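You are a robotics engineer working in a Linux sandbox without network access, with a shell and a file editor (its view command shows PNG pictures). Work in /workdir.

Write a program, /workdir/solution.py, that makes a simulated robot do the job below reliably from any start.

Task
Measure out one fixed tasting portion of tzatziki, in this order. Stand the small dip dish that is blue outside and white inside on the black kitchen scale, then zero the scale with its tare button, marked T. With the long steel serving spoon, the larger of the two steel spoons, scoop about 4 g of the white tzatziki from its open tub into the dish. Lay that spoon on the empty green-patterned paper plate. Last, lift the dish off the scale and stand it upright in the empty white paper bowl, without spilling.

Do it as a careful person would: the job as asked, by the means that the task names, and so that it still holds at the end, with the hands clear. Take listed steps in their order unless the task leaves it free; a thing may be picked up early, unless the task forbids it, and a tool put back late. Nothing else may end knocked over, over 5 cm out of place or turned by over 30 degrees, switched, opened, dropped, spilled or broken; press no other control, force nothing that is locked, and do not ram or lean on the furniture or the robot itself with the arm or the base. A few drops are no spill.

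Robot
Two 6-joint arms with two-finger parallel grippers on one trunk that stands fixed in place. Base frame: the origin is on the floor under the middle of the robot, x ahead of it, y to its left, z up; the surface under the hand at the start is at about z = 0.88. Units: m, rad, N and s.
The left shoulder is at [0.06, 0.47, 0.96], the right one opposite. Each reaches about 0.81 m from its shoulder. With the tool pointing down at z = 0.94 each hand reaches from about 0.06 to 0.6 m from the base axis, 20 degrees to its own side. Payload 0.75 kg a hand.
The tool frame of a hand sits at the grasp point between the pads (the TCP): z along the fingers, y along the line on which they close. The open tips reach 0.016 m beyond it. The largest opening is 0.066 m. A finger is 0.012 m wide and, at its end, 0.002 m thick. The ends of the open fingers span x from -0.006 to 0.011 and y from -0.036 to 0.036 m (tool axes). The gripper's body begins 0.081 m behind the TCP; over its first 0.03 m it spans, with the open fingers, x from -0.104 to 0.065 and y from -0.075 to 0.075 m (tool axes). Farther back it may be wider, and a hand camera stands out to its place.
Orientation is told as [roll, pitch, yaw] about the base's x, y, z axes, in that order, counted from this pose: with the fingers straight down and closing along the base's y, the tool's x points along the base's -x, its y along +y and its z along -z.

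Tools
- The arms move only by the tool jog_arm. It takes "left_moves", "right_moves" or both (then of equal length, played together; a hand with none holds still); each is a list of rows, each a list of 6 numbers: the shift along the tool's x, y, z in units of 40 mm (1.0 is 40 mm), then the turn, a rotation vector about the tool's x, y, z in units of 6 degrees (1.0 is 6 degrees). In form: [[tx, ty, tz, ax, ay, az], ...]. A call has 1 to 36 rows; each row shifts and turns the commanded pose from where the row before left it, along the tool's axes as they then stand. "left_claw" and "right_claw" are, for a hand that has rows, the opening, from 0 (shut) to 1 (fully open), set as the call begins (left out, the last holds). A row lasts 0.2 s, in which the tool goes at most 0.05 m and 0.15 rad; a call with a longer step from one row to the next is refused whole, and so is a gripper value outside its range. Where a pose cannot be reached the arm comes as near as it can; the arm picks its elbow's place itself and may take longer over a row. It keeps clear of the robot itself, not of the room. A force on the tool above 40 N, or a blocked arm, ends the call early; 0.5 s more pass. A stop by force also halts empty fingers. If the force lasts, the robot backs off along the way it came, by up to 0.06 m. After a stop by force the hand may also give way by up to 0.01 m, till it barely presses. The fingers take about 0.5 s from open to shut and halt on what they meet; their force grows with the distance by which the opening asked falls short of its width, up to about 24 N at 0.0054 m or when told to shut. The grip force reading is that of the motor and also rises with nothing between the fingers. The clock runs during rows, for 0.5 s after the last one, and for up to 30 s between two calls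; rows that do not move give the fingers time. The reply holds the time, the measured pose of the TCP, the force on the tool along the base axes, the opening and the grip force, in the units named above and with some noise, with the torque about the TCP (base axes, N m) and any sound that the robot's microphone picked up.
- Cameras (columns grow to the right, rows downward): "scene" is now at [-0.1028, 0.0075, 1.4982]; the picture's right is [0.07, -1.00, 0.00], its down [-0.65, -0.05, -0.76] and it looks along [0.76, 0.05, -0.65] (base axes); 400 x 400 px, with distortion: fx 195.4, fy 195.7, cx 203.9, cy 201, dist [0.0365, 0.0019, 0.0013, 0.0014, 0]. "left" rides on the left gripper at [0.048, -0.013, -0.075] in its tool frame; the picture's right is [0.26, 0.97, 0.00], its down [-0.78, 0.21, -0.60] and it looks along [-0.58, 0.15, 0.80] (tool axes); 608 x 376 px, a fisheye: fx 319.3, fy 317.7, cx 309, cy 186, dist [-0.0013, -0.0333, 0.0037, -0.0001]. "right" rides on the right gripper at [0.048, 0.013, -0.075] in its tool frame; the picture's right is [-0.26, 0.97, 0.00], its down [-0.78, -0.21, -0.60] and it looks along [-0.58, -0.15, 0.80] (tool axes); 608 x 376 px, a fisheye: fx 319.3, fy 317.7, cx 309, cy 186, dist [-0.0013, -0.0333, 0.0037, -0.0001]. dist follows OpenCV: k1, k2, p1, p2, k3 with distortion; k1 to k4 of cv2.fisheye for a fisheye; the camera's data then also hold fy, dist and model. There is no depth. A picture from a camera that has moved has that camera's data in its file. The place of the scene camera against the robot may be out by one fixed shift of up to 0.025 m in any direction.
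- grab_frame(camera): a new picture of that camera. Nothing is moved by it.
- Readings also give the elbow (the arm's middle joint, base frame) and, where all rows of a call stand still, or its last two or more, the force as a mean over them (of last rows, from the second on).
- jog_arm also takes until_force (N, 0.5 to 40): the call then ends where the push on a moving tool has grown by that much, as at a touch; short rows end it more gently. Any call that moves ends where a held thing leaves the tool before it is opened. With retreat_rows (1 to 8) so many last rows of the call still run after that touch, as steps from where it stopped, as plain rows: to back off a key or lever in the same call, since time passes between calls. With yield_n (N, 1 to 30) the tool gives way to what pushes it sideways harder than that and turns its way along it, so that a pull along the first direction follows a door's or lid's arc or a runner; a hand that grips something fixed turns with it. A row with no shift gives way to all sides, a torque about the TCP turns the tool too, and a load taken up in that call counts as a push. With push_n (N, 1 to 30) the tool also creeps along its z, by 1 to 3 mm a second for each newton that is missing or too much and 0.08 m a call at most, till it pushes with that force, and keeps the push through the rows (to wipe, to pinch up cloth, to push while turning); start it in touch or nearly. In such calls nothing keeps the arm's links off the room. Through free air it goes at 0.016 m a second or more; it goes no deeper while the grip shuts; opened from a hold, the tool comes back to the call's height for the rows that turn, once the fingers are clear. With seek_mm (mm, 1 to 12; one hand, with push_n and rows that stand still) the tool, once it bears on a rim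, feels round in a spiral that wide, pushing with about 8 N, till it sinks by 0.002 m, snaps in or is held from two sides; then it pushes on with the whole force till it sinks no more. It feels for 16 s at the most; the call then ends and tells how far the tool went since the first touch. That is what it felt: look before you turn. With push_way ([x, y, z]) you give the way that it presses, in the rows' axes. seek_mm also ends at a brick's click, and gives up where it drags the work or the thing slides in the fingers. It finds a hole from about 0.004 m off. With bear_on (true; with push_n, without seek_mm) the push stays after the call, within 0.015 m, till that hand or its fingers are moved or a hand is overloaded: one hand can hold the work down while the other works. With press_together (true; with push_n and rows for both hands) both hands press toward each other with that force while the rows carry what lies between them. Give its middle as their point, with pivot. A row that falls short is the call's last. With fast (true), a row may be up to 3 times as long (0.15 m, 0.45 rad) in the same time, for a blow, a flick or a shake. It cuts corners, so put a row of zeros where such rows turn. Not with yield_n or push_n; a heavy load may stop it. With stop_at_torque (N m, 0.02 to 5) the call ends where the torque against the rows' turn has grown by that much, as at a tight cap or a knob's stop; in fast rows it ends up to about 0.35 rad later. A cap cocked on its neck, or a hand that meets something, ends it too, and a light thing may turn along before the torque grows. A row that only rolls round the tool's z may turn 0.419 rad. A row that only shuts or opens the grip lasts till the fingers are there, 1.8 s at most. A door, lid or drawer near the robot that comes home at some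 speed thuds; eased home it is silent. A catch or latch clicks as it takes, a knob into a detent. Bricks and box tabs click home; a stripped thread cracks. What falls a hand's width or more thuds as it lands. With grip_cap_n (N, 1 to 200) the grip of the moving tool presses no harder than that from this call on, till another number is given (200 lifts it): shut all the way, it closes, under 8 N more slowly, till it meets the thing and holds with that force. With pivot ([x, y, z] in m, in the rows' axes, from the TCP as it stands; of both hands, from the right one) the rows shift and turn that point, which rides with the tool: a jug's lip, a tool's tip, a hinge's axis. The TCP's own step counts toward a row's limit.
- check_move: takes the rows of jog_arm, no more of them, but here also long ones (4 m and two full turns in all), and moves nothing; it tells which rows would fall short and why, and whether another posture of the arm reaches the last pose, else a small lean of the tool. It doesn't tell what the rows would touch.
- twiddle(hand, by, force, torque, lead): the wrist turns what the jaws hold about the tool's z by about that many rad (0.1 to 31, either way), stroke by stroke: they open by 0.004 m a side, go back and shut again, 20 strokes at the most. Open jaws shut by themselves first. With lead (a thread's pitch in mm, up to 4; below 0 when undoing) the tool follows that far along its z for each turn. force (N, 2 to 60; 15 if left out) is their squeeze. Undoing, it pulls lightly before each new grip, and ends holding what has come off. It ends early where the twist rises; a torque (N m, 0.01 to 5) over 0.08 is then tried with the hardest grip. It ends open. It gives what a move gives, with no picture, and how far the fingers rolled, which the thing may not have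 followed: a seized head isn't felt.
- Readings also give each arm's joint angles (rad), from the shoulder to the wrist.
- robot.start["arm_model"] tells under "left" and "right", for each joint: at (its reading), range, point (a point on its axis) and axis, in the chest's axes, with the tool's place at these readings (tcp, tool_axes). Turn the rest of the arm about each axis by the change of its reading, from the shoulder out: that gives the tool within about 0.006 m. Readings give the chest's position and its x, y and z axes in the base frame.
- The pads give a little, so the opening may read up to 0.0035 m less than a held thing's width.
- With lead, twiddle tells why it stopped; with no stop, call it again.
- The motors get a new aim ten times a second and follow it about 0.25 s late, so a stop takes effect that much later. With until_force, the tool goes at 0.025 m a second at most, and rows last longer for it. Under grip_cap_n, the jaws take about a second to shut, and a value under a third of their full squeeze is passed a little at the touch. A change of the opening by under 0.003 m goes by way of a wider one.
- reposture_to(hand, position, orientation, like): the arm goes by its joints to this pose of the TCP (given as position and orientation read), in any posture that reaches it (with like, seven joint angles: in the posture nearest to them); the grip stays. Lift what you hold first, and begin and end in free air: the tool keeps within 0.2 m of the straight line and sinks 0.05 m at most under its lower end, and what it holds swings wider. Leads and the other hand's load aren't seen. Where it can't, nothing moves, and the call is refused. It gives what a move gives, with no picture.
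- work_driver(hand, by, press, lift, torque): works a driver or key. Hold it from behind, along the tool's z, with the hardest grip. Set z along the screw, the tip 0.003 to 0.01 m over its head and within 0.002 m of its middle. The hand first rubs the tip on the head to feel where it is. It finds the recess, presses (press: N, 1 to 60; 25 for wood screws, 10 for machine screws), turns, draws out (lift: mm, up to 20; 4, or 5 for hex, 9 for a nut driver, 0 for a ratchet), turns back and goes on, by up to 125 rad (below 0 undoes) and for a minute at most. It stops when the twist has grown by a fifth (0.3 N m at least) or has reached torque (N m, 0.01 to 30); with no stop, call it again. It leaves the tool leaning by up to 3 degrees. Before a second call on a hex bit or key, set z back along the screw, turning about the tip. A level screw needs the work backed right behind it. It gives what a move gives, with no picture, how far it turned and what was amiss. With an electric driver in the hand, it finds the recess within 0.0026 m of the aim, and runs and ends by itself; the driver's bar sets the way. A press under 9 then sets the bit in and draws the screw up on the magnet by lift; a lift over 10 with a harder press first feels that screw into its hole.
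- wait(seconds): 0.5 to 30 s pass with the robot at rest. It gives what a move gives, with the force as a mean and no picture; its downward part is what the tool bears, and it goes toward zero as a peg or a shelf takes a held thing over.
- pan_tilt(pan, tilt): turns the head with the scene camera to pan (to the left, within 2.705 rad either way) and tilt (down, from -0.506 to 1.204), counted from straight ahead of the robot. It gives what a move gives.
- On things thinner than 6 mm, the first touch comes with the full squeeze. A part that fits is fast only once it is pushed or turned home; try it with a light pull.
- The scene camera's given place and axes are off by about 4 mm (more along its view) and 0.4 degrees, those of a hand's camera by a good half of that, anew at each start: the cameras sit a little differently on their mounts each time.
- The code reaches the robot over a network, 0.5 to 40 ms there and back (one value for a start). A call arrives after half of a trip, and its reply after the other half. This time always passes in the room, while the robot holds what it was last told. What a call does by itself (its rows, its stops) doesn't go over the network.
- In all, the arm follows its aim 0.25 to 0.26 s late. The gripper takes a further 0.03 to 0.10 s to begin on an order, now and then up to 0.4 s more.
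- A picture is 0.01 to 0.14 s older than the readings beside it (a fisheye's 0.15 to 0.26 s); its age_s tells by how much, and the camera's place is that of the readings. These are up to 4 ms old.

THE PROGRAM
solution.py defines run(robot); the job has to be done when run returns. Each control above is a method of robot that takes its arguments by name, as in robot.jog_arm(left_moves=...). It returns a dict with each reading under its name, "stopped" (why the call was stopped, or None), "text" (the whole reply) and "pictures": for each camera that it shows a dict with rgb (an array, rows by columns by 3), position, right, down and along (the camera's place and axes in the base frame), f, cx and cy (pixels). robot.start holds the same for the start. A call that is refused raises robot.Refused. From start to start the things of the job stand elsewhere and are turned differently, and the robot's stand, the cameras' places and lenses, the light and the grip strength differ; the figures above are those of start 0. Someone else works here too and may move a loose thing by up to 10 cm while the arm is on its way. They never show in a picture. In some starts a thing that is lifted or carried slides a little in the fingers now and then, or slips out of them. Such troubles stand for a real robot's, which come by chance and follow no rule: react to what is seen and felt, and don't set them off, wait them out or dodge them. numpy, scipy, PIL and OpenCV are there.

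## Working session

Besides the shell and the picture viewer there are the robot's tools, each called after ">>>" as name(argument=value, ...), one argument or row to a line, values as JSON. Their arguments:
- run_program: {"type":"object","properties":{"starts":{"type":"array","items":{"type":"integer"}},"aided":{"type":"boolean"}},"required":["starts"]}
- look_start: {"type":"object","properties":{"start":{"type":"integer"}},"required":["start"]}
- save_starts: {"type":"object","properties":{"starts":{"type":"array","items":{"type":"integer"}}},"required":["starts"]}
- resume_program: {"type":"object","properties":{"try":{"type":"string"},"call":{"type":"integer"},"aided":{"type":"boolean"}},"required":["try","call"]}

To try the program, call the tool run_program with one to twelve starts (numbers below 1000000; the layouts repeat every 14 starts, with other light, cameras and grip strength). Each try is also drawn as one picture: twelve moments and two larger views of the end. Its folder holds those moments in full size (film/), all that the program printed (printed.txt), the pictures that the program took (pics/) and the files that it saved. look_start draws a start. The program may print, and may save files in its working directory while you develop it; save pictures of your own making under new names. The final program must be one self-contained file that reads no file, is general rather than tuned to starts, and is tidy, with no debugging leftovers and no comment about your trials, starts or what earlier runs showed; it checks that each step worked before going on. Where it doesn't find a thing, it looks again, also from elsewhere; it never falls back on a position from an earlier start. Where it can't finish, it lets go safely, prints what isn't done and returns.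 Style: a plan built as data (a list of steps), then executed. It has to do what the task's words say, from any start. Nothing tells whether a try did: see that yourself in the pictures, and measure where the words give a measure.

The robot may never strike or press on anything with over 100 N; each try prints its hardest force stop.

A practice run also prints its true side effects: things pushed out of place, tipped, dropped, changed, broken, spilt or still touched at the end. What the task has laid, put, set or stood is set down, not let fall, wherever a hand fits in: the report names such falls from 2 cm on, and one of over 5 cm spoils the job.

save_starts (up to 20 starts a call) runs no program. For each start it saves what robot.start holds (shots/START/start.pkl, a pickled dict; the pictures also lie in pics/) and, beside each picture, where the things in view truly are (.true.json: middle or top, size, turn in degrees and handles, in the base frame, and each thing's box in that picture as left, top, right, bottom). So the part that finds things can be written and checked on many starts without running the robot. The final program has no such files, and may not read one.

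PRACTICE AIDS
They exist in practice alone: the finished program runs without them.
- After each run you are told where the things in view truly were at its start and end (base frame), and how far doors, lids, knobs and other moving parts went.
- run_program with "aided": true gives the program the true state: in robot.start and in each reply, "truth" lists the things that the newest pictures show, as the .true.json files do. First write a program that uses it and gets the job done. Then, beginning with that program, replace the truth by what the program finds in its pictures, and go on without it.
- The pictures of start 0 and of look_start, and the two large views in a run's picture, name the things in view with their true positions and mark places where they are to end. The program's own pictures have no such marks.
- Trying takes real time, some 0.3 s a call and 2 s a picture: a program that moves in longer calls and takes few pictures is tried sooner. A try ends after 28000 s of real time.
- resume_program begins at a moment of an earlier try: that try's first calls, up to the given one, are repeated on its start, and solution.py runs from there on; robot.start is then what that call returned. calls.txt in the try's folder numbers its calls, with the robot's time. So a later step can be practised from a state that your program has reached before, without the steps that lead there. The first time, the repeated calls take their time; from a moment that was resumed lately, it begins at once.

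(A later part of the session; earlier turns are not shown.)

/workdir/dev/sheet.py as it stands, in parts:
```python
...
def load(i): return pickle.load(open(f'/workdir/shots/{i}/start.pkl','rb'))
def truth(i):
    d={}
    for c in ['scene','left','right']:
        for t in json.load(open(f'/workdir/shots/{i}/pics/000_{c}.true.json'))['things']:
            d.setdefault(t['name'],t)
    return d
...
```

View /workdir/view/a.png

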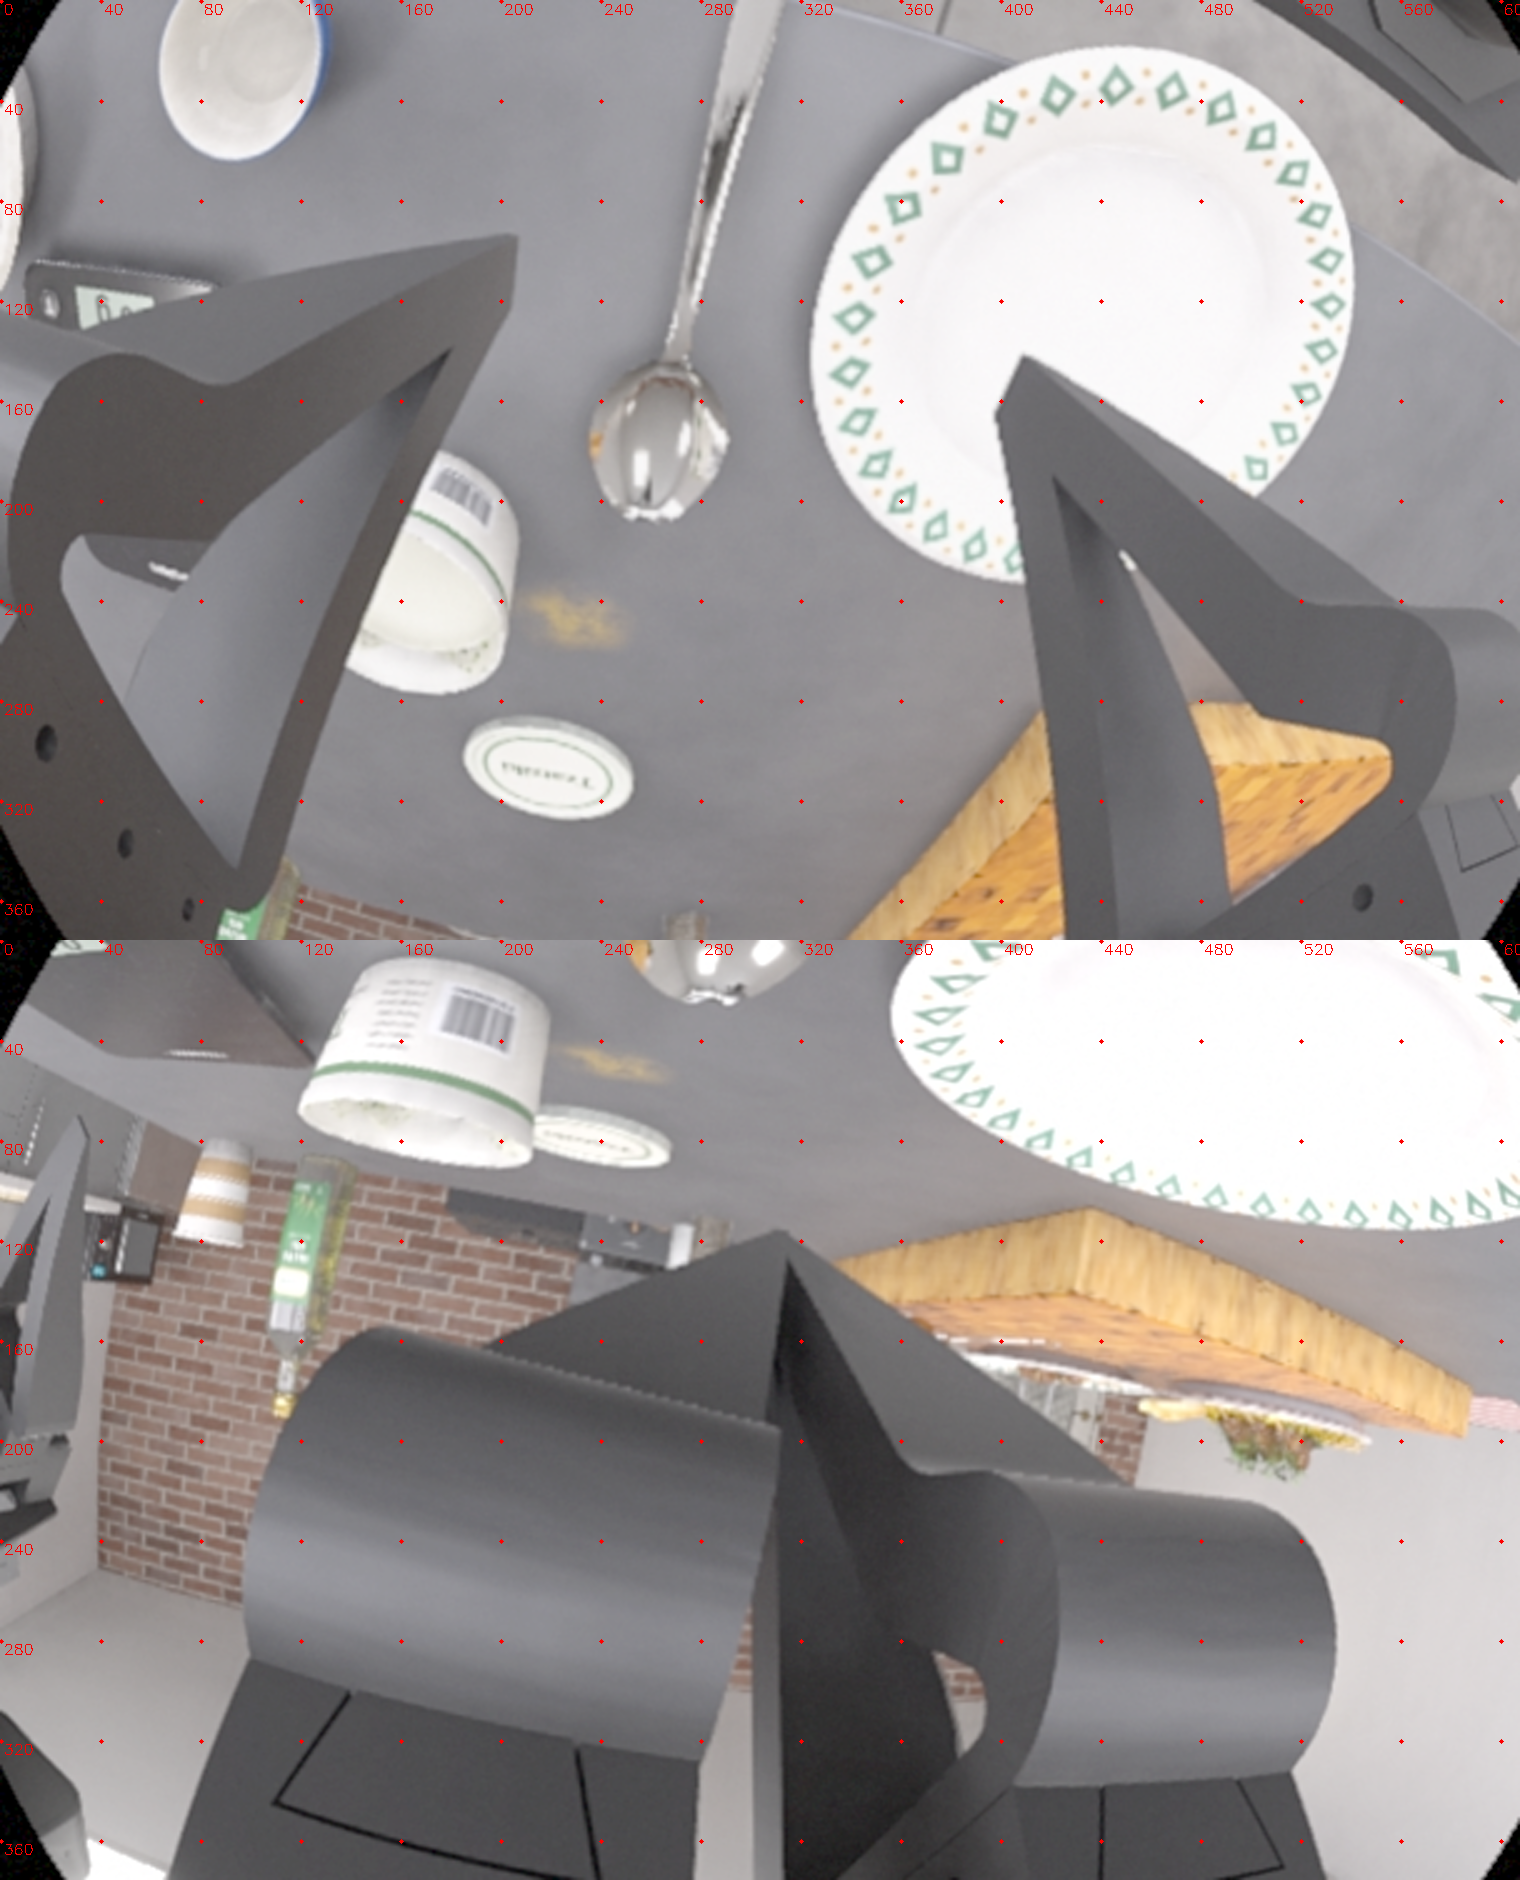

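```bash
cd /workdir; ls; ls dev runs; cat dev/lib0.py; cat dev/kin.py; cat dev/geo.py
```

```text
__pycache__
dev
pics
runs
shots
solution.py
start0
view
dev:
e1.py
e10.py
e11.py
e2.py
e3.py
e4.py
e5.py
e6.py
e7.py
e8.py
e9.py
fit.py
geo.py
kin.py
lib0.py
lib1.py
mk.sh
sheet.py
show.py
t1.pkl
t1.py
t2.pkl
t2.py
t3.py
t4.py
zoom.py

runs:
002_start0
003_start0
003_start1
003_start2
004_start0
005_start0
006_start0
007_start0
008_start0
009_start0
010_start0
011_start0
012_start0
013_start0
014_start0
015_start0
016_start1
016_start11
016_start3
017_start0
import pickle, time
import numpy as np, cv2
from scipy.spatial.transform import Rotation as Rot
R0=np.diag([-1.,1,-1])
def rot(rpy): return Rot.from_euler('xyz',rpy).as_matrix()@R0
def ypr(yaw=0,lean=0,roll=0):
    # lean>0: fingers point forward
    return Rot.from_euler('ZYX',np.radians([yaw,-lean,roll])).as_matrix()@R0
def pose(r,h): return np.array(r[h+'_position'],float),rot(r[h+'_orientation'])
def rows_between(p0,Ra,p1,Rb,step=0.03,turn=0.12,n=None):
    rv=Rot.from_matrix(Ra.T@Rb).as_rotvec()
    if n is None: n=max(1,int(np.ceil(max(np.linalg.norm(p1-p0)/step,np.linalg.norm(rv)/turn))))
    rows=[];R=Ra
    for i in range(n):
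        rows.append([float(v) for v in list(R.T@(p1-p0)/n/0.04)+list(np.degrees(rv/n)/6)])
        R=R@Rot.from_rotvec(rv/n).as_matrix()
    return rows
LOG=[]
def keep(tag,r):
    d={k:v for k,v in r.items() if k!='pictures'}
    d['tag']=tag
    d['pictures']={c:dict(p) for c,p in r.get('pictures',{}).items()}
    LOG.append(d)
def dump(): pickle.dump(LOG,open('log.pkl','wb'))
class Bot:
    def __init__(s,robot):
        s.robot=robot; s.r=robot.start
        s.cmd={h:pose(s.r,h) for h in('left','right')}
        for h in s.cmd: s.cmd[h]=(s.cmd[h][0],s.cmd[h][1])
    def go(s,h,p=None,R=None,claw=None,step=0.03,turn=0.12,still=1,**kw):
        p0,Ra=s.cmd[h]
        p=p0 if p is None else np.array(p,float); R=Ra if R is None else R
        rows=rows_between(p0,Ra,p,R,step,turn)+[[0]*6]*still
        while rows:
            a={h+'_moves':rows[:36]}; rows=rows[36:]
            if claw is not None: a[h+'_claw']=claw
            s.r=s.robot.jog_arm(**a,**kw)
            if s.r['stopped']:
                print('STOP',s.r['stopped']); s.cmd[h]=pose(s.r,h); return s.r
        s.cmd[h]=(p,R)
        q,Q=pose(s.r,h)
        print(h,'t',s.r['time'],'to',np.round(p,3),'err mm',np.round((q-p)*1000,1),'deg',np.round(np.degrees(Rot.from_matrix(Q@R.T).as_rotvec()),1),'F',s.r[h+'_wrist_force'],'w',s.r[h+'_width'],s.r[h+'_finger_force'])
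        return s.r
    def snap(s,c,tag=''):
        g=s.robot.grab_frame(camera=c)
        d=dict(s.r); d['pictures']=g['pictures']; d['truth']=g.get('truth'); d['cmd']=dict(s.cmd)
        keep(tag,d); return g
class Chain:
    def __init__(s,model,chest):
        use=[i for i,a in enumerate(model['axis']) if np.linalg.norm(a)>.5]
        s.use=use
        s.at=np.array(model['at'])[use]; s.range=np.array(model['range'])[use]
        s.point=np.array(model['point'])[use]+chest
        a=np.array(model['axis'])[use]; s.axis=a/np.linalg.norm(a,axis=1)[:,None]
        s.tcp=np.array(model['tcp'])+chest
        u,_,v=np.linalg.svd(np.array(model['tool_axes']).T); s.R=u@v
    def fk(s,q):
        R=np.eye(3); t=np.zeros(3); P=[];A=[]
        for p,a,d in zip(s.point,s.axis,q-s.at):
            P.append(R@p+t); A.append(R@a)
            Q=cv2.Rodrigues(a*d)[0]
            t=t+R@(p-Q@p); R=R@Q
        return R@s.tcp+t,R@s.R,np.array(P),np.array(A)
    def ik(s,p,R,q):
        q=np.array(q,float)
        for i in range(40):
            x,X,P,A=s.fk(q)
            e=np.r_[p-x,0.2*cv2.Rodrigues(R@X.T)[0].ravel()]
            if np.linalg.norm(e)<1e-4: break
            J=np.vstack([np.cross(A,x-P).T,0.2*A.T])
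            d=np.linalg.solve(J.T@J+1e-5*np.eye(6),J.T@e)
            q=np.clip(q+d*min(1,0.4/np.abs(d).max()),s.range[:,0],s.range[:,1])
        return q,np.linalg.norm(e)
import numpy as np, cv2
from scipy.spatial.transform import Rotation as Rot
from scipy.optimize import least_squares
def camRp(p):
    R=np.array([p['right'],p['down'],p['along']],float).T
    u,_,v=np.linalg.svd(R); return u@v,np.array(p['position'],float)
def project(p,X,R=None,t=None):
    if R is None: R,t=camRp(p)
    c=(np.asarray(X,float)-t)@R
    k=p['dist']
    if p['model']=='fisheye':
        r=np.hypot(c[...,0],c[...,1])+1e-12; th=np.arctan2(r,c[...,2])
        d=th*(1+k[0]*th**2+k[1]*th**4+k[2]*th**6+k[3]*th**8)
        x,y=c[...,0]/r*d,c[...,1]/r*d
    else:
        a,b=c[...,0]/c[...,2],c[...,1]/c[...,2]; r2=a*a+b*b
        s=1+k[0]*r2+k[1]*r2**2+k[4]*r2**3
        x=a*s+2*k[2]*a*b+k[3]*(r2+2*a*a); y=b*s+k[2]*(r2+2*b*b)+2*k[3]*a*b
    return np.stack([p['f']*x+p['cx'],p['fy']*y+p['cy']],-1)
def corners(t):
    s=np.array(t['size'])/2
    c=np.array([[i,j,k] for i in(-1,1) for j in(-1,1) for k in(-1,1)])*s
    return c@Rot.from_euler('z',t['yaw'],degrees=True).as_matrix().T+t['centre']
def circle(c,r,z,n=90):
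    a=np.linspace(0,2*np.pi,n,endpoint=False)
    return np.stack([c[0]+r*np.cos(a),c[1]+r*np.sin(a),np.full(n,z)],-1)
def rays(p,uv):
    uv=np.asarray(uv,float); x=(uv[...,0]-p['cx'])/p['f']; y=(uv[...,1]-p['cy'])/p['fy']; k=p['dist']
    if p['model']=='fisheye':
        d=np.hypot(x,y)+1e-12; th=d.copy()
        for _ in range(8): th=d/(1+k[0]*th**2+k[1]*th**4+k[2]*th**6+k[3]*th**8)
        return np.stack([x/d*np.sin(th),y/d*np.sin(th),np.cos(th)],-1)
    a,b=x.copy(),y.copy()
    for _ in range(8):
        r2=a*a+b*b; s=1+k[0]*r2+k[1]*r2**2+k[4]*r2**3
        a,b=(x-2*k[2]*a*b-k[3]*(r2+2*a*a))/s,(y-k[2]*(r2+2*b*b)-2*k[3]*a*b)/s
    v=np.stack([a,b,np.ones_like(a)],-1); return v/np.linalg.norm(v,axis=-1,keepdims=True)
```

```bash
cd /workdir; cat dev/lib1.py; cat dev/fit.py; cat dev/e11.py; cat dev/mk.sh; cat dev/sheet.py; cat dev/show.py; cat dev/zoom.py
```

```text
np.set_printoptions(precision=3,suppress=True,linewidth=200)
def Ry(d): return Rot.from_euler('y',d,degrees=True).as_matrix()
def Rz(d): return Rot.from_euler('z',d,degrees=True).as_matrix()
def Rx(d): return Rot.from_euler('x',d,degrees=True).as_matrix()
RAD['paper bowl']=(0.0893,0.917); RAD['dip dish']=(0.0415,0.909); RAD['tzatziki tub']=(0.055,0.946)
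class Aid(Bot):
    def __init__(s,robot):
        Bot.__init__(s,robot); s.T={}; s.note(robot.start)
        s.E={h:np.eye(3) for h in s.cmd}; s.d={h:np.zeros(3) for h in s.cmd}; s.x={h:None for h in s.cmd}
    def note(s,r):
        for t in r.get('truth') or []: s.T[t['name']]=t
    def true(s,h):
        p,R=pose(s.r,h); return p+s.d[h],s.E[h]@R
    def cal(s,h,names=None):
        g=s.snap(h); s.note(g); p=g['pictures'][h]
        b=refine(p,s.T,names=names)
        if b is None or b[0]<90 or np.abs(b[1][3:]).max()>.03 or np.abs(b[1][:3]).max()>.12: print('cal poor'); return
        R,t=b[-2:]; R_,t_=camRp(p); tp,_=pose(s.r,h)
        s.E[h]=R@R_.T; s.d[h]=t+s.E[h]@(tp-t_)-tp
        print('cal',h,b[0],np.degrees(b[1][:3]),s.d[h]*1000)
    def to(s,h,p,R,n=0,tol=.0015,**kw):
        pm=np.array(p)-s.d[h]; Rm=s.E[h].T@R
        s.go(h,pm,Rm,**kw); kw.pop('claw',None)
        for i in range(n):
            q,Q=pose(s.r,h); rv=Rot.from_matrix(Rm@Q.T).as_rotvec()
            if np.linalg.norm(pm-q)<tol and np.linalg.norm(rv)<.008: break
            c,C=s.cmd[h]; s.go(h,c+.8*(pm-q),Rot.from_rotvec(.8*rv).as_matrix()@C,**kw)
        q,Q=pose(s.r,h); print('  settled',(q-pm)*1000,np.degrees(Rot.from_matrix(Q@Rm.T).as_rotvec()))
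    def grip(s,h,c,**kw):
        s.go(h,claw=c,still=5,**kw)
    def tell(s,*names,cam='scene'):
        s.note(s.snap(cam))
        for n in names: print('   TRUTH',{k:v for k,v in s.T[n].items() if k not in('size','box')})
V=np.array
TIP=V([.134,0,.006])
class Sp(Aid):
    def hold(s):
        t=s.T['serving spoon']; p,R=s.true('left')
        S=Rz(t['yaw'])@Ry(t['tilt']); s.inR=R.T@S; s.inp=R.T@(V(t['centre'])-p)
    def spoon(s,at,pt,yaw,pitch,roll=0,**kw):
        S=Rz(yaw)@Ry(pitch)@Rx(roll); R=S@s.inR.T
        s.to('left',V(at)-S@pt-R@s.inp,R,**kw)
    def look(s,eye,at,yaw=None):
        v=V(at)-V(eye); yaw=np.degrees(np.arctan2(v[1],v[0])); lean=np.degrees(np.arctan2(np.hypot(v[0],v[1]),-v[2]))-36
        R=ypr(yaw+14,lean); s.to('right',V(eye)-R@[.048,.013,-.075],R,claw=1)
def flat(yaw,dip,side=1):
    z=V([1.,0,0]); x=V([0,side,0.]); return Rz(yaw)@Ry(dip)@np.stack([x,np.cross(z,x),z],1)
import sys; sys.path.insert(0,'/workdir/dev')
from geo import *
import pickle
from scipy.ndimage import map_coordinates
def edges(p,R,t,X,search,gray=None,thr=6,minin=110):
    # X closed CCW curve seen from above; finds bright-inside edges
    q=project(p,X,R,t); tan=np.roll(q,-1,0)-np.roll(q,1,0); tan/=np.linalg.norm(tan,axis=1)[:,None]+1e-9
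    n=np.stack([-tan[:,1],tan[:,0]],1)
    if np.mean(np.sum(n*(q-q.mean(0)),1))<0: n=-n
    s=np.arange(-search,search+.01,.5)
    S=q[:,None]+n[:,None]*s[None,:,None]
    H,W=gray.shape
    ok=(S[...,0].min(1)>2)&(S[...,0].max(1)<W-3)&(S[...,1].min(1)>2)&(S[...,1].max(1)<H-3)&(((X-t)@R)[:,2]>0.01)
    v=map_coordinates(gray,[S[...,1],S[...,0]],order=1)
    g=v[:,:-4]-v[:,4:]
    k=np.argmax(g,1); k=np.clip(k,1,g.shape[1]-2); i=np.arange(len(q))
    a,b,c=g[i,k-1],g[i,k],g[i,k+1]
    off=s[k+2]+.5*np.clip(.5*(a-c)/(a-2*b+c-1e-6),-1,1)
    out=v[i,np.minimum(k+8,v.shape[1]-1)]
    ok&=(b>thr*3)&(v[i,np.maximum(k-3,0)]>minin)&(out>55)
    return q+n*off[:,None],n,ok
RAD={'dip dish':(0.0412,0.910),'tzatziki tub':(0.055,0.947),'paper plate':(0.128,0.9025),'paper bowl':(0.0893,0.921)}
def refine(p,T,RAD=RAD,init=None,names=None,prior=1.):
    R,t=camRp(p); gray=cv2.GaussianBlur(p['rgb'].astype(np.float32).mean(2),(0,0),.7)
    C={n:circle(T[n]['centre'],*RAD[n],n=120) for n in RAD if n in T and (names is None or n in names)}
    def ap(x): return Rot.from_rotvec(x[:3]).as_matrix()@R,t+x[3:]
    best=None
    for trial in range(1 if init is not None else 6):
        x=np.zeros(6) if init is None else init.copy()
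        if trial: x[:3]=np.random.RandomState(trial).randn(3)*.035
        for search,sc in [(28,8),(18,4),(10,2),(5,1),(4,.6),(4,.6)][(3 if init is not None else 0):]:
            M=[(X,)+edges(p,*ap(x),X,search,gray) for X in C.values()]
            X=np.vstack([m[0][m[3]] for m in M]); u=np.vstack([m[1][m[3]] for m in M]); n=np.vstack([m[2][m[3]] for m in M])
            if len(X)<20: break
            f=lambda x:np.r_[np.sum((project(p,X,*ap(x))-u)*n,1),prior*x[:3]/.1,prior*x[3:]/.03]
            r=least_squares(f,x,loss='cauchy',f_scale=sc); x=r.x
        else:
            e=r.fun[:-6]; good=np.abs(e)<1.
            if best is None or good.sum()>best[0]:
                cov=np.linalg.inv(r.jac.T@r.jac)
                best=(good.sum(),x,np.sqrt(np.mean(e[good]**2)),np.sqrt(np.diag(cov)),[(k,m[0][m[3]],m[1][m[3]],m[2][m[3]]) for k,m in zip(C,M)])
    if best is None: return None
    return best+ap(best[1])
def overlay(p,R,t,curves,scale=1):
    im=cv2.resize(p['rgb'],None,fx=scale,fy=scale,interpolation=cv2.INTER_CUBIC)
    for X in curves:
        X=np.atleast_2d(X)
        for u,z in zip(project(p,X,R,t),((X-t)@R)[:,2]):
            if z>0 and np.abs(u).max()<2000: cv2.circle(im,tuple(int(round((v+.5)*scale-.5)) for v in u),1,(255,0,0),-1)
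    return im
def sheet(ims,cols,name):
    ims=list(ims)
    while len(ims)%cols: ims.append(np.zeros_like(ims[0]))
    cv2.imwrite('/workdir/view/'+name,np.vstack([np.hstack(ims[i:i+cols]) for i in range(0,len(ims),cols)])[...,::-1])
def rect(p,R,t,o,a,b,ra,rb,res,grid=0.01):
    # plane o+u*a+v*b ; columns u, rows v (descending)
    U=np.arange(ra[0],ra[1],res); V=np.arange(rb[1],rb[0],-res)
    X=np.array(o)+U[None,:,None]*np.array(a,float)+V[:,None,None]*np.array(b,float)
    q=project(p,X,R,t).astype(np.float32)
    im=cv2.remap(p['rgb'],q[...,0],q[...,1],cv2.INTER_CUBIC)
    if grid:
        for u in np.arange(np.ceil(ra[0]/grid)*grid,ra[1],grid):
            c=int(round((u-ra[0])/res))
            for v in np.arange(np.ceil(rb[0]/grid)*grid,rb[1],grid):
                r=int(round((rb[1]-v)/res)); cv2.circle(im,(c,r),1,(255,0,0),-1)
                if c<grid/res: cv2.putText(im,'%d'%round(v*1000),(c+2,r+4),0,.35,(255,255,0),1)
            cv2.putText(im,'%d'%round(u*1000),(c-10,10),0,.35,(255,255,0),1)
    return im
def run(robot):
    b=Sp(robot); T=b.T; keep('start',robot.start)
    try: body(b,T)
    finally: dump()
def body(b,T):
    b.go('right',[0.3,-0.35,1.1],ypr()); b.tell()
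    sp=V(T['serving spoon']['centre']); sp[2]=.882
    b.go('left',sp+[-.05,0,.15],ypr(0,10)); b.cal('left')
    b.look([sp[0]+.0,sp[1]-.27,1.08],[sp[0]-.03,sp[1],.96])
    g=sp+[-.119,0,0]; G=flat(0,22)
    b.to('left',g+[-.02,0,.14],flat(0,40),claw=.7); b.cal('left')
    b.to('left',g+[-.04,0,.07],G,claw=.7); b.cal('left')
    b.to('left',g-G[:,2]*.045,G,n=3); b.cal('left'); b.snap('right')
    b.to('left',g,G,n=3,step=.015); b.snap('left'); b.snap('right')
    b.grip('left',0); b.tell('serving spoon',cam='right')
    b.to('left',g+[0,0,.05],flat(0,8),step=.01); b.tell('serving spoon',cam='right')
    b.to('left',g+[0,0,.14],flat(0,8),step=.015,n=1); b.tell('serving spoon',cam='right'); b.cal('left'); b.hold(); print('IN HAND',b.inp*1000,b.inR.T,b.r['left_width'])
    c,C=b.cmd['left']
    for k in range(2):
        b.go('left',c+[0,0,.04],C,step=.045,still=0); b.go('left',c,C,step=.045,still=0)
    for k in range(2):
        b.go('left',c+[0,.04,0],C,step=.045,still=0); b.go('left',c,C,step=.045,still=0)
    b.r=b.robot.wait(seconds=5); b.tell('serving spoon',cam='right'); b.hold(); print('IN HAND',b.inp*1000,b.inR.T,b.r['left_width'])
    b.to('left',g+[0,0,.2],flat(0,30)); b.tell('serving spoon',cam='right'); b.cal('left'); b.hold(); print('IN HAND',b.inp*1000,b.inR.T,b.r['left_width'])
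    b.to('left',g+[0,0,.14],flat(0,8)@Rz(50)); b.r=b.robot.wait(seconds=3); b.tell('serving spoon',cam='right'); b.hold(); print('IN HAND',b.inp*1000,b.inR.T,b.r['left_width'])
    b.to('left',g+[0,0,.14],flat(0,8)); b.tell('serving spoon',cam='right'); b.cal('left'); b.hold(); print('IN HAND',b.inp*1000,b.inR.T,b.r['left_width'])
#!/bin/bash
cd /workdir
( cat dev/lib0.py dev/kin.py dev/geo.py; grep -v "^import sys\|^from geo" dev/fit.py; cat dev/lib1.py dev/$1 ) > solution.py
python3 -m py_compile solution.py
import pickle, numpy as np, cv2, json, sys
def load(i): return pickle.load(open(f'/workdir/shots/{i}/start.pkl','rb'))
def truth(i):
    d={}
    for c in ['scene','left','right']:
        for t in json.load(open(f'/workdir/shots/{i}/pics/000_{c}.true.json'))['things']:
            d.setdefault(t['name'],t)
    return d
if __name__=='__main__':
    for i in range(20):
        t=truth(i); s=load(i)
        print(i, s['left_position'], s['right_position'], s['head pan, tilt'], s['pictures']['scene']['position'], s['pictures']['scene']['f'])
        for n in sorted(t):
            x=t[n]; print('    ',n,x.get('centre',x.get('top')),x.get('size'),x.get('yaw'),x.get('foot_top_z'),x.get('handles',''))
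import sys; sys.path.insert(0,'/workdir/dev')
from fit import *
L=pickle.load(open(f'/workdir/runs/{sys.argv[1]}/log.pkl','rb'))
idx=eval(sys.argv[2]) if len(sys.argv)>2 else range(1,len(L))
ims=[]
for i in idx:
    im=list(L[i]['pictures'].values())[0]['rgb']
    if im.shape[0]==400: im=cv2.resize(im[110:265,80:330],(608,376),interpolation=cv2.INTER_CUBIC)
    im=im.copy(); cv2.putText(im,f"{i} {L[i].get('tag','')}",(5,20),0,.6,(255,255,0),2); ims.append(im)
sheet(ims,3,sys.argv[3] if len(sys.argv)>3 else 'a.png'); print(len(L))
import sys; sys.path.insert(0,'/workdir/dev')
from fit import *
L=pickle.load(open(f'/workdir/runs/{sys.argv[1]}/log.pkl','rb'))
x0,x1,y0,y1,z=eval(sys.argv[3]); cols=int(sys.argv[4]) if len(sys.argv)>4 else 4
ims=[]
for i in eval(sys.argv[2]):
    if i>=len(L): break
    im=list(L[i]['pictures'].values())[0]['rgb'][y0:y1,x0:x1]
    im=cv2.resize(im,None,fx=z,fy=z,interpolation=cv2.INTER_CUBIC); cv2.putText(im,f"{i} t={L[i]['time']} {L[i].get('tag','')}",(5,20),0,.6,(255,255,0),2); ims.append(im)
sheet(ims,cols,'a.png')
```

View /workdir/start0/pics/000_scene.png

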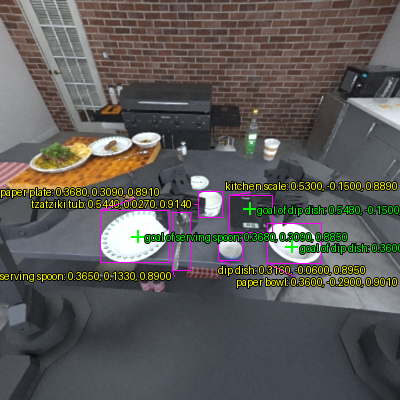

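```bash
cd /workdir; python3 - <<'E'
import sys; sys.path.insert(0,'dev')
from sheet import *
from fit import sheet as sh
for i in range(14):
    t=truth(i); s=load(i)
    print(i, s['head pan, tilt'], np.round(s['pictures']['scene']['position'],3))
    print('   ',' | '.join(f"{n[:9]} {np.round(t[n].get('centre',t[n].get('top')),3).tolist()} {t[n].get('yaw')}" for n in sorted(t)))
ims=[cv2.resize(load(i)['pictures']['scene']['rgb'][110:290,70:340],None,fx=2,fy=2,interpolation=cv2.INTER_CUBIC) for i in range(12)]
sh(ims,3,'a.png')
E
```

```text
0 [0.072, 0.71] [-0.103  0.008  1.498]
    dip dish [0.316, -0.06, 0.895] 111.0 | kitchen s [0.53, -0.15, 0.889] -90.0 | kitchen s [0.548, -0.15, 0.898] -90.0 | kitchen s [0.444, -0.205, 0.899] None | paper bow [0.36, -0.29, 0.901] -90.0 | paper pla [0.368, 0.309, 0.891] 1.0 | serving s [0.365, 0.133, 0.89] 0.0 | tzatziki  [0.544, 0.027, 0.914] -4.0
1 [0.166, 0.939] [-0.119  0.015  1.476]
    dip dish [0.302, -0.028, 0.895] 179.0 | kitchen s [0.48, -0.15, 0.889] -90.0 | kitchen s [0.498, -0.15, 0.898] -90.0 | kitchen s [0.394, -0.205, 0.899] None | paper bow [0.31, -0.29, 0.901] -90.0 | paper pla [0.371, 0.425, 0.891] -17.0 | serving s [0.315, 0.133, 0.89] 0.0 | tzatziki  [0.496, 0.02, 0.914] 97.0
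2 [-0.005, 0.85] [-0.111 -0.     1.484]
    dip dish [0.287, -0.058, 0.895] 33.0 | kitchen s [0.48, -0.2, 0.889] -90.0 | kitchen s [0.498, -0.2, 0.898] -90.0 | kitchen s [0.394, -0.255, 0.899] None | paper bow [0.31, -0.34, 0.901] -90.0 | paper pla [0.383, 0.314, 0.891] -82.0 | serving s [0.315, 0.083, 0.89] 0.0 | tzatziki  [0.536, 0.029, 0.914] 83.0
3 [0.143, 0.991] [-0.123  0.012  1.471]
    dip dish [0.268, 0.035, 0.895] -114.0 | kitchen s [0.48, -0.1, 0.889] -90.0 | kitchen s [0.498, -0.1, 0.898] -90.0 | kitchen s [0.394, -0.155, 0.899] None | paper bow [0.31, -0.24, 0.901] -90.0 | paper pla [0.396, 0.373, 0.891] -178.0 | serving s [0.315, 0.183, 0.89] 0.0 | tzatziki  [0.51, 0.067, 0.914] -167.0 | tzatziki  [0.7, 0.15, 0.885] -90.0
4 [0.188, 1.038] [-0.128  0.015  1.468]
    dip dish [0.265, -0.018, 0.895] -133.0 | kitchen s [0.48, -0.15, 0.889] -90.0 | kitchen s [0.498, -0.15, 0.898] -90.0 | kitchen s [0.394, -0.205, 0.899] None | paper bow [0.31, -0.29, 0.901] -90.0 | paper pla [0.36, 0.418, 0.891] -116.0 | serving s [0.315, 0.133, 0.89] 0.0 | tzatziki  [0.535, 0.073, 0.914] 0.0
5 [0.056, 0.824] [-0.11   0.006  1.487]
    dip dish [0.288, -0.125, 0.895] 168.0 | kitchen s [0.48, -0.15, 0.889] -90.0 | kitchen s [0.498, -0.15, 0.898] -90.0 | kitchen s [0.394, -0.205, 0.899] None | paper bow [0.31, -0.29, 0.901] -90.0 | paper pla [0.366, 0.341, 0.891] -87.0 | serving s [0.315, 0.133, 0.89] 0.0 | tzatziki  [0.552, 0.069, 0.914] -179.0
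6 [0.033, 0.894] [-0.115  0.003  1.48 ]
    dip dish [0.284, -0.179, 0.895] 81.0 | kitchen s [0.48, -0.2, 0.889] -90.0 | kitchen s [0.498, -0.2, 0.898] -90.0 | kitchen s [0.394, -0.255, 0.899] None | paper bow [0.31, -0.34, 0.901] -90.0 | paper pla [0.352, 0.306, 0.891] -4.0 | serving s [0.315, 0.083, 0.89] 0.0 | tzatziki  [0.559, -0.001, 0.914] 76.0
7 [0.024, 0.773] [-0.106  0.002  1.492]
    dip dish [0.28, -0.113, 0.895] -45.0 | kitchen s [0.48, -0.2, 0.889] -90.0 | kitchen s [0.498, -0.2, 0.898] -90.0 | kitchen s [0.394, -0.255, 0.899] None | paper bow [0.31, -0.34, 0.901] -90.0 | paper pla [0.352, 0.29, 0.891] 162.0 | serving s [0.315, 0.083, 0.89] 0.0 | tzatziki  [0.525, 0.02, 0.914] 0.0
8 [0.066, 1.042] [-0.127  0.005  1.467]
    dip dish [0.264, -0.086, 0.895] 157.0 | kitchen s [0.48, -0.2, 0.889] -90.0 | kitchen s [0.498, -0.2, 0.898] -90.0 | kitchen s [0.394, -0.255, 0.899] None | paper bow [0.31, -0.34, 0.901] -90.0 | paper pla [0.352, 0.34, 0.891] 63.0 | serving s [0.315, 0.083, 0.89] 0.0 | tzatziki  [0.48, 0.0, 0.914] -90.0
9 [0.099, 0.852] [-0.112  0.009  1.484]
    dip dish [0.324, -0.083, 0.895] 135.0 | kitchen s [0.53, -0.15, 0.889] -90.0 | kitchen s [0.548, -0.15, 0.898] -90.0 | kitchen s [0.444, -0.205, 0.899] None | paper bow [0.36, -0.29, 0.901] -90.0 | paper pla [0.389, 0.366, 0.891] -97.0 | serving s [0.365, 0.133, 0.89] 0.0 | tzatziki  [0.592, 0.086, 0.914] -34.0
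10 [0.093, 0.642] [-0.099  0.01   1.505]
    dip dish [0.438, -0.074, 0.895] 104.0 | kitchen s [0.63, -0.2, 0.889] -90.0 | kitchen s [0.648, -0.2, 0.898] -90.0 | kitchen s [0.544, -0.255, 0.899] None | paper bow [0.46, -0.34, 0.901] -90.0 | paper pla [0.501, 0.346, 0.891] -44.0 | serving s [0.465, 0.083, 0.89] 0.0 | tzatziki  [0.63, 0.0, 0.914] -90.0
11 [-0.035, 0.81] [-0.109 -0.003  1.488]
    dip dish [0.283, -0.212, 0.895] 88.0 | kitchen s [0.48, -0.25, 0.889] -90.0 | kitchen s [0.498, -0.25, 0.898] -90.0 | kitchen s [0.394, -0.305, 0.899] None | paper bow [0.31, -0.39, 0.901] -90.0 | paper pla [0.37, 0.277, 0.891] 17.0 | serving s [0.315, 0.033, 0.89] 0.0 | tzatziki  [0.559, -0.077, 0.914] 178.0 | tzatziki  [0.7, 0.0, 0.885] -90.0
12 [0.182, 0.934] [-0.119  0.016  1.476]
    dip dish [0.276, -0.058, 0.895] -100.0 | kitchen s [0.48, -0.1, 0.889] -90.0 | kitchen s [0.498, -0.1, 0.898] -90.0 | kitchen s [0.394, -0.155, 0.899] None | paper bow [0.31, -0.24, 0.901] -90.0 | paper pla [0.381, 0.395, 0.891] -5.0 | serving s [0.315, 0.183, 0.89] 0.0 | tzatziki  [0.525, 0.141, 0.914] -98.0 | tzatziki  [0.7, 0.15, 0.885] -90.0
13 [0.038, 0.988] [-0.122  0.003  1.472]
    dip dish [0.311, -0.085, 0.895] -84.0 | kitchen s [0.48, -0.15, 0.889] -90.0 | kitchen s [0.498, -0.15, 0.898] -90.0 | kitchen s [0.394, -0.205, 0.899] None | paper bow [0.31, -0.29, 0.901] -90.0 | paper pla [0.415, 0.321, 0.891] -90.0 | serving s [0.315, 0.133, 0.89] 0.0 | tzatziki  [0.522, 0.028, 0.914] 81.0
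```

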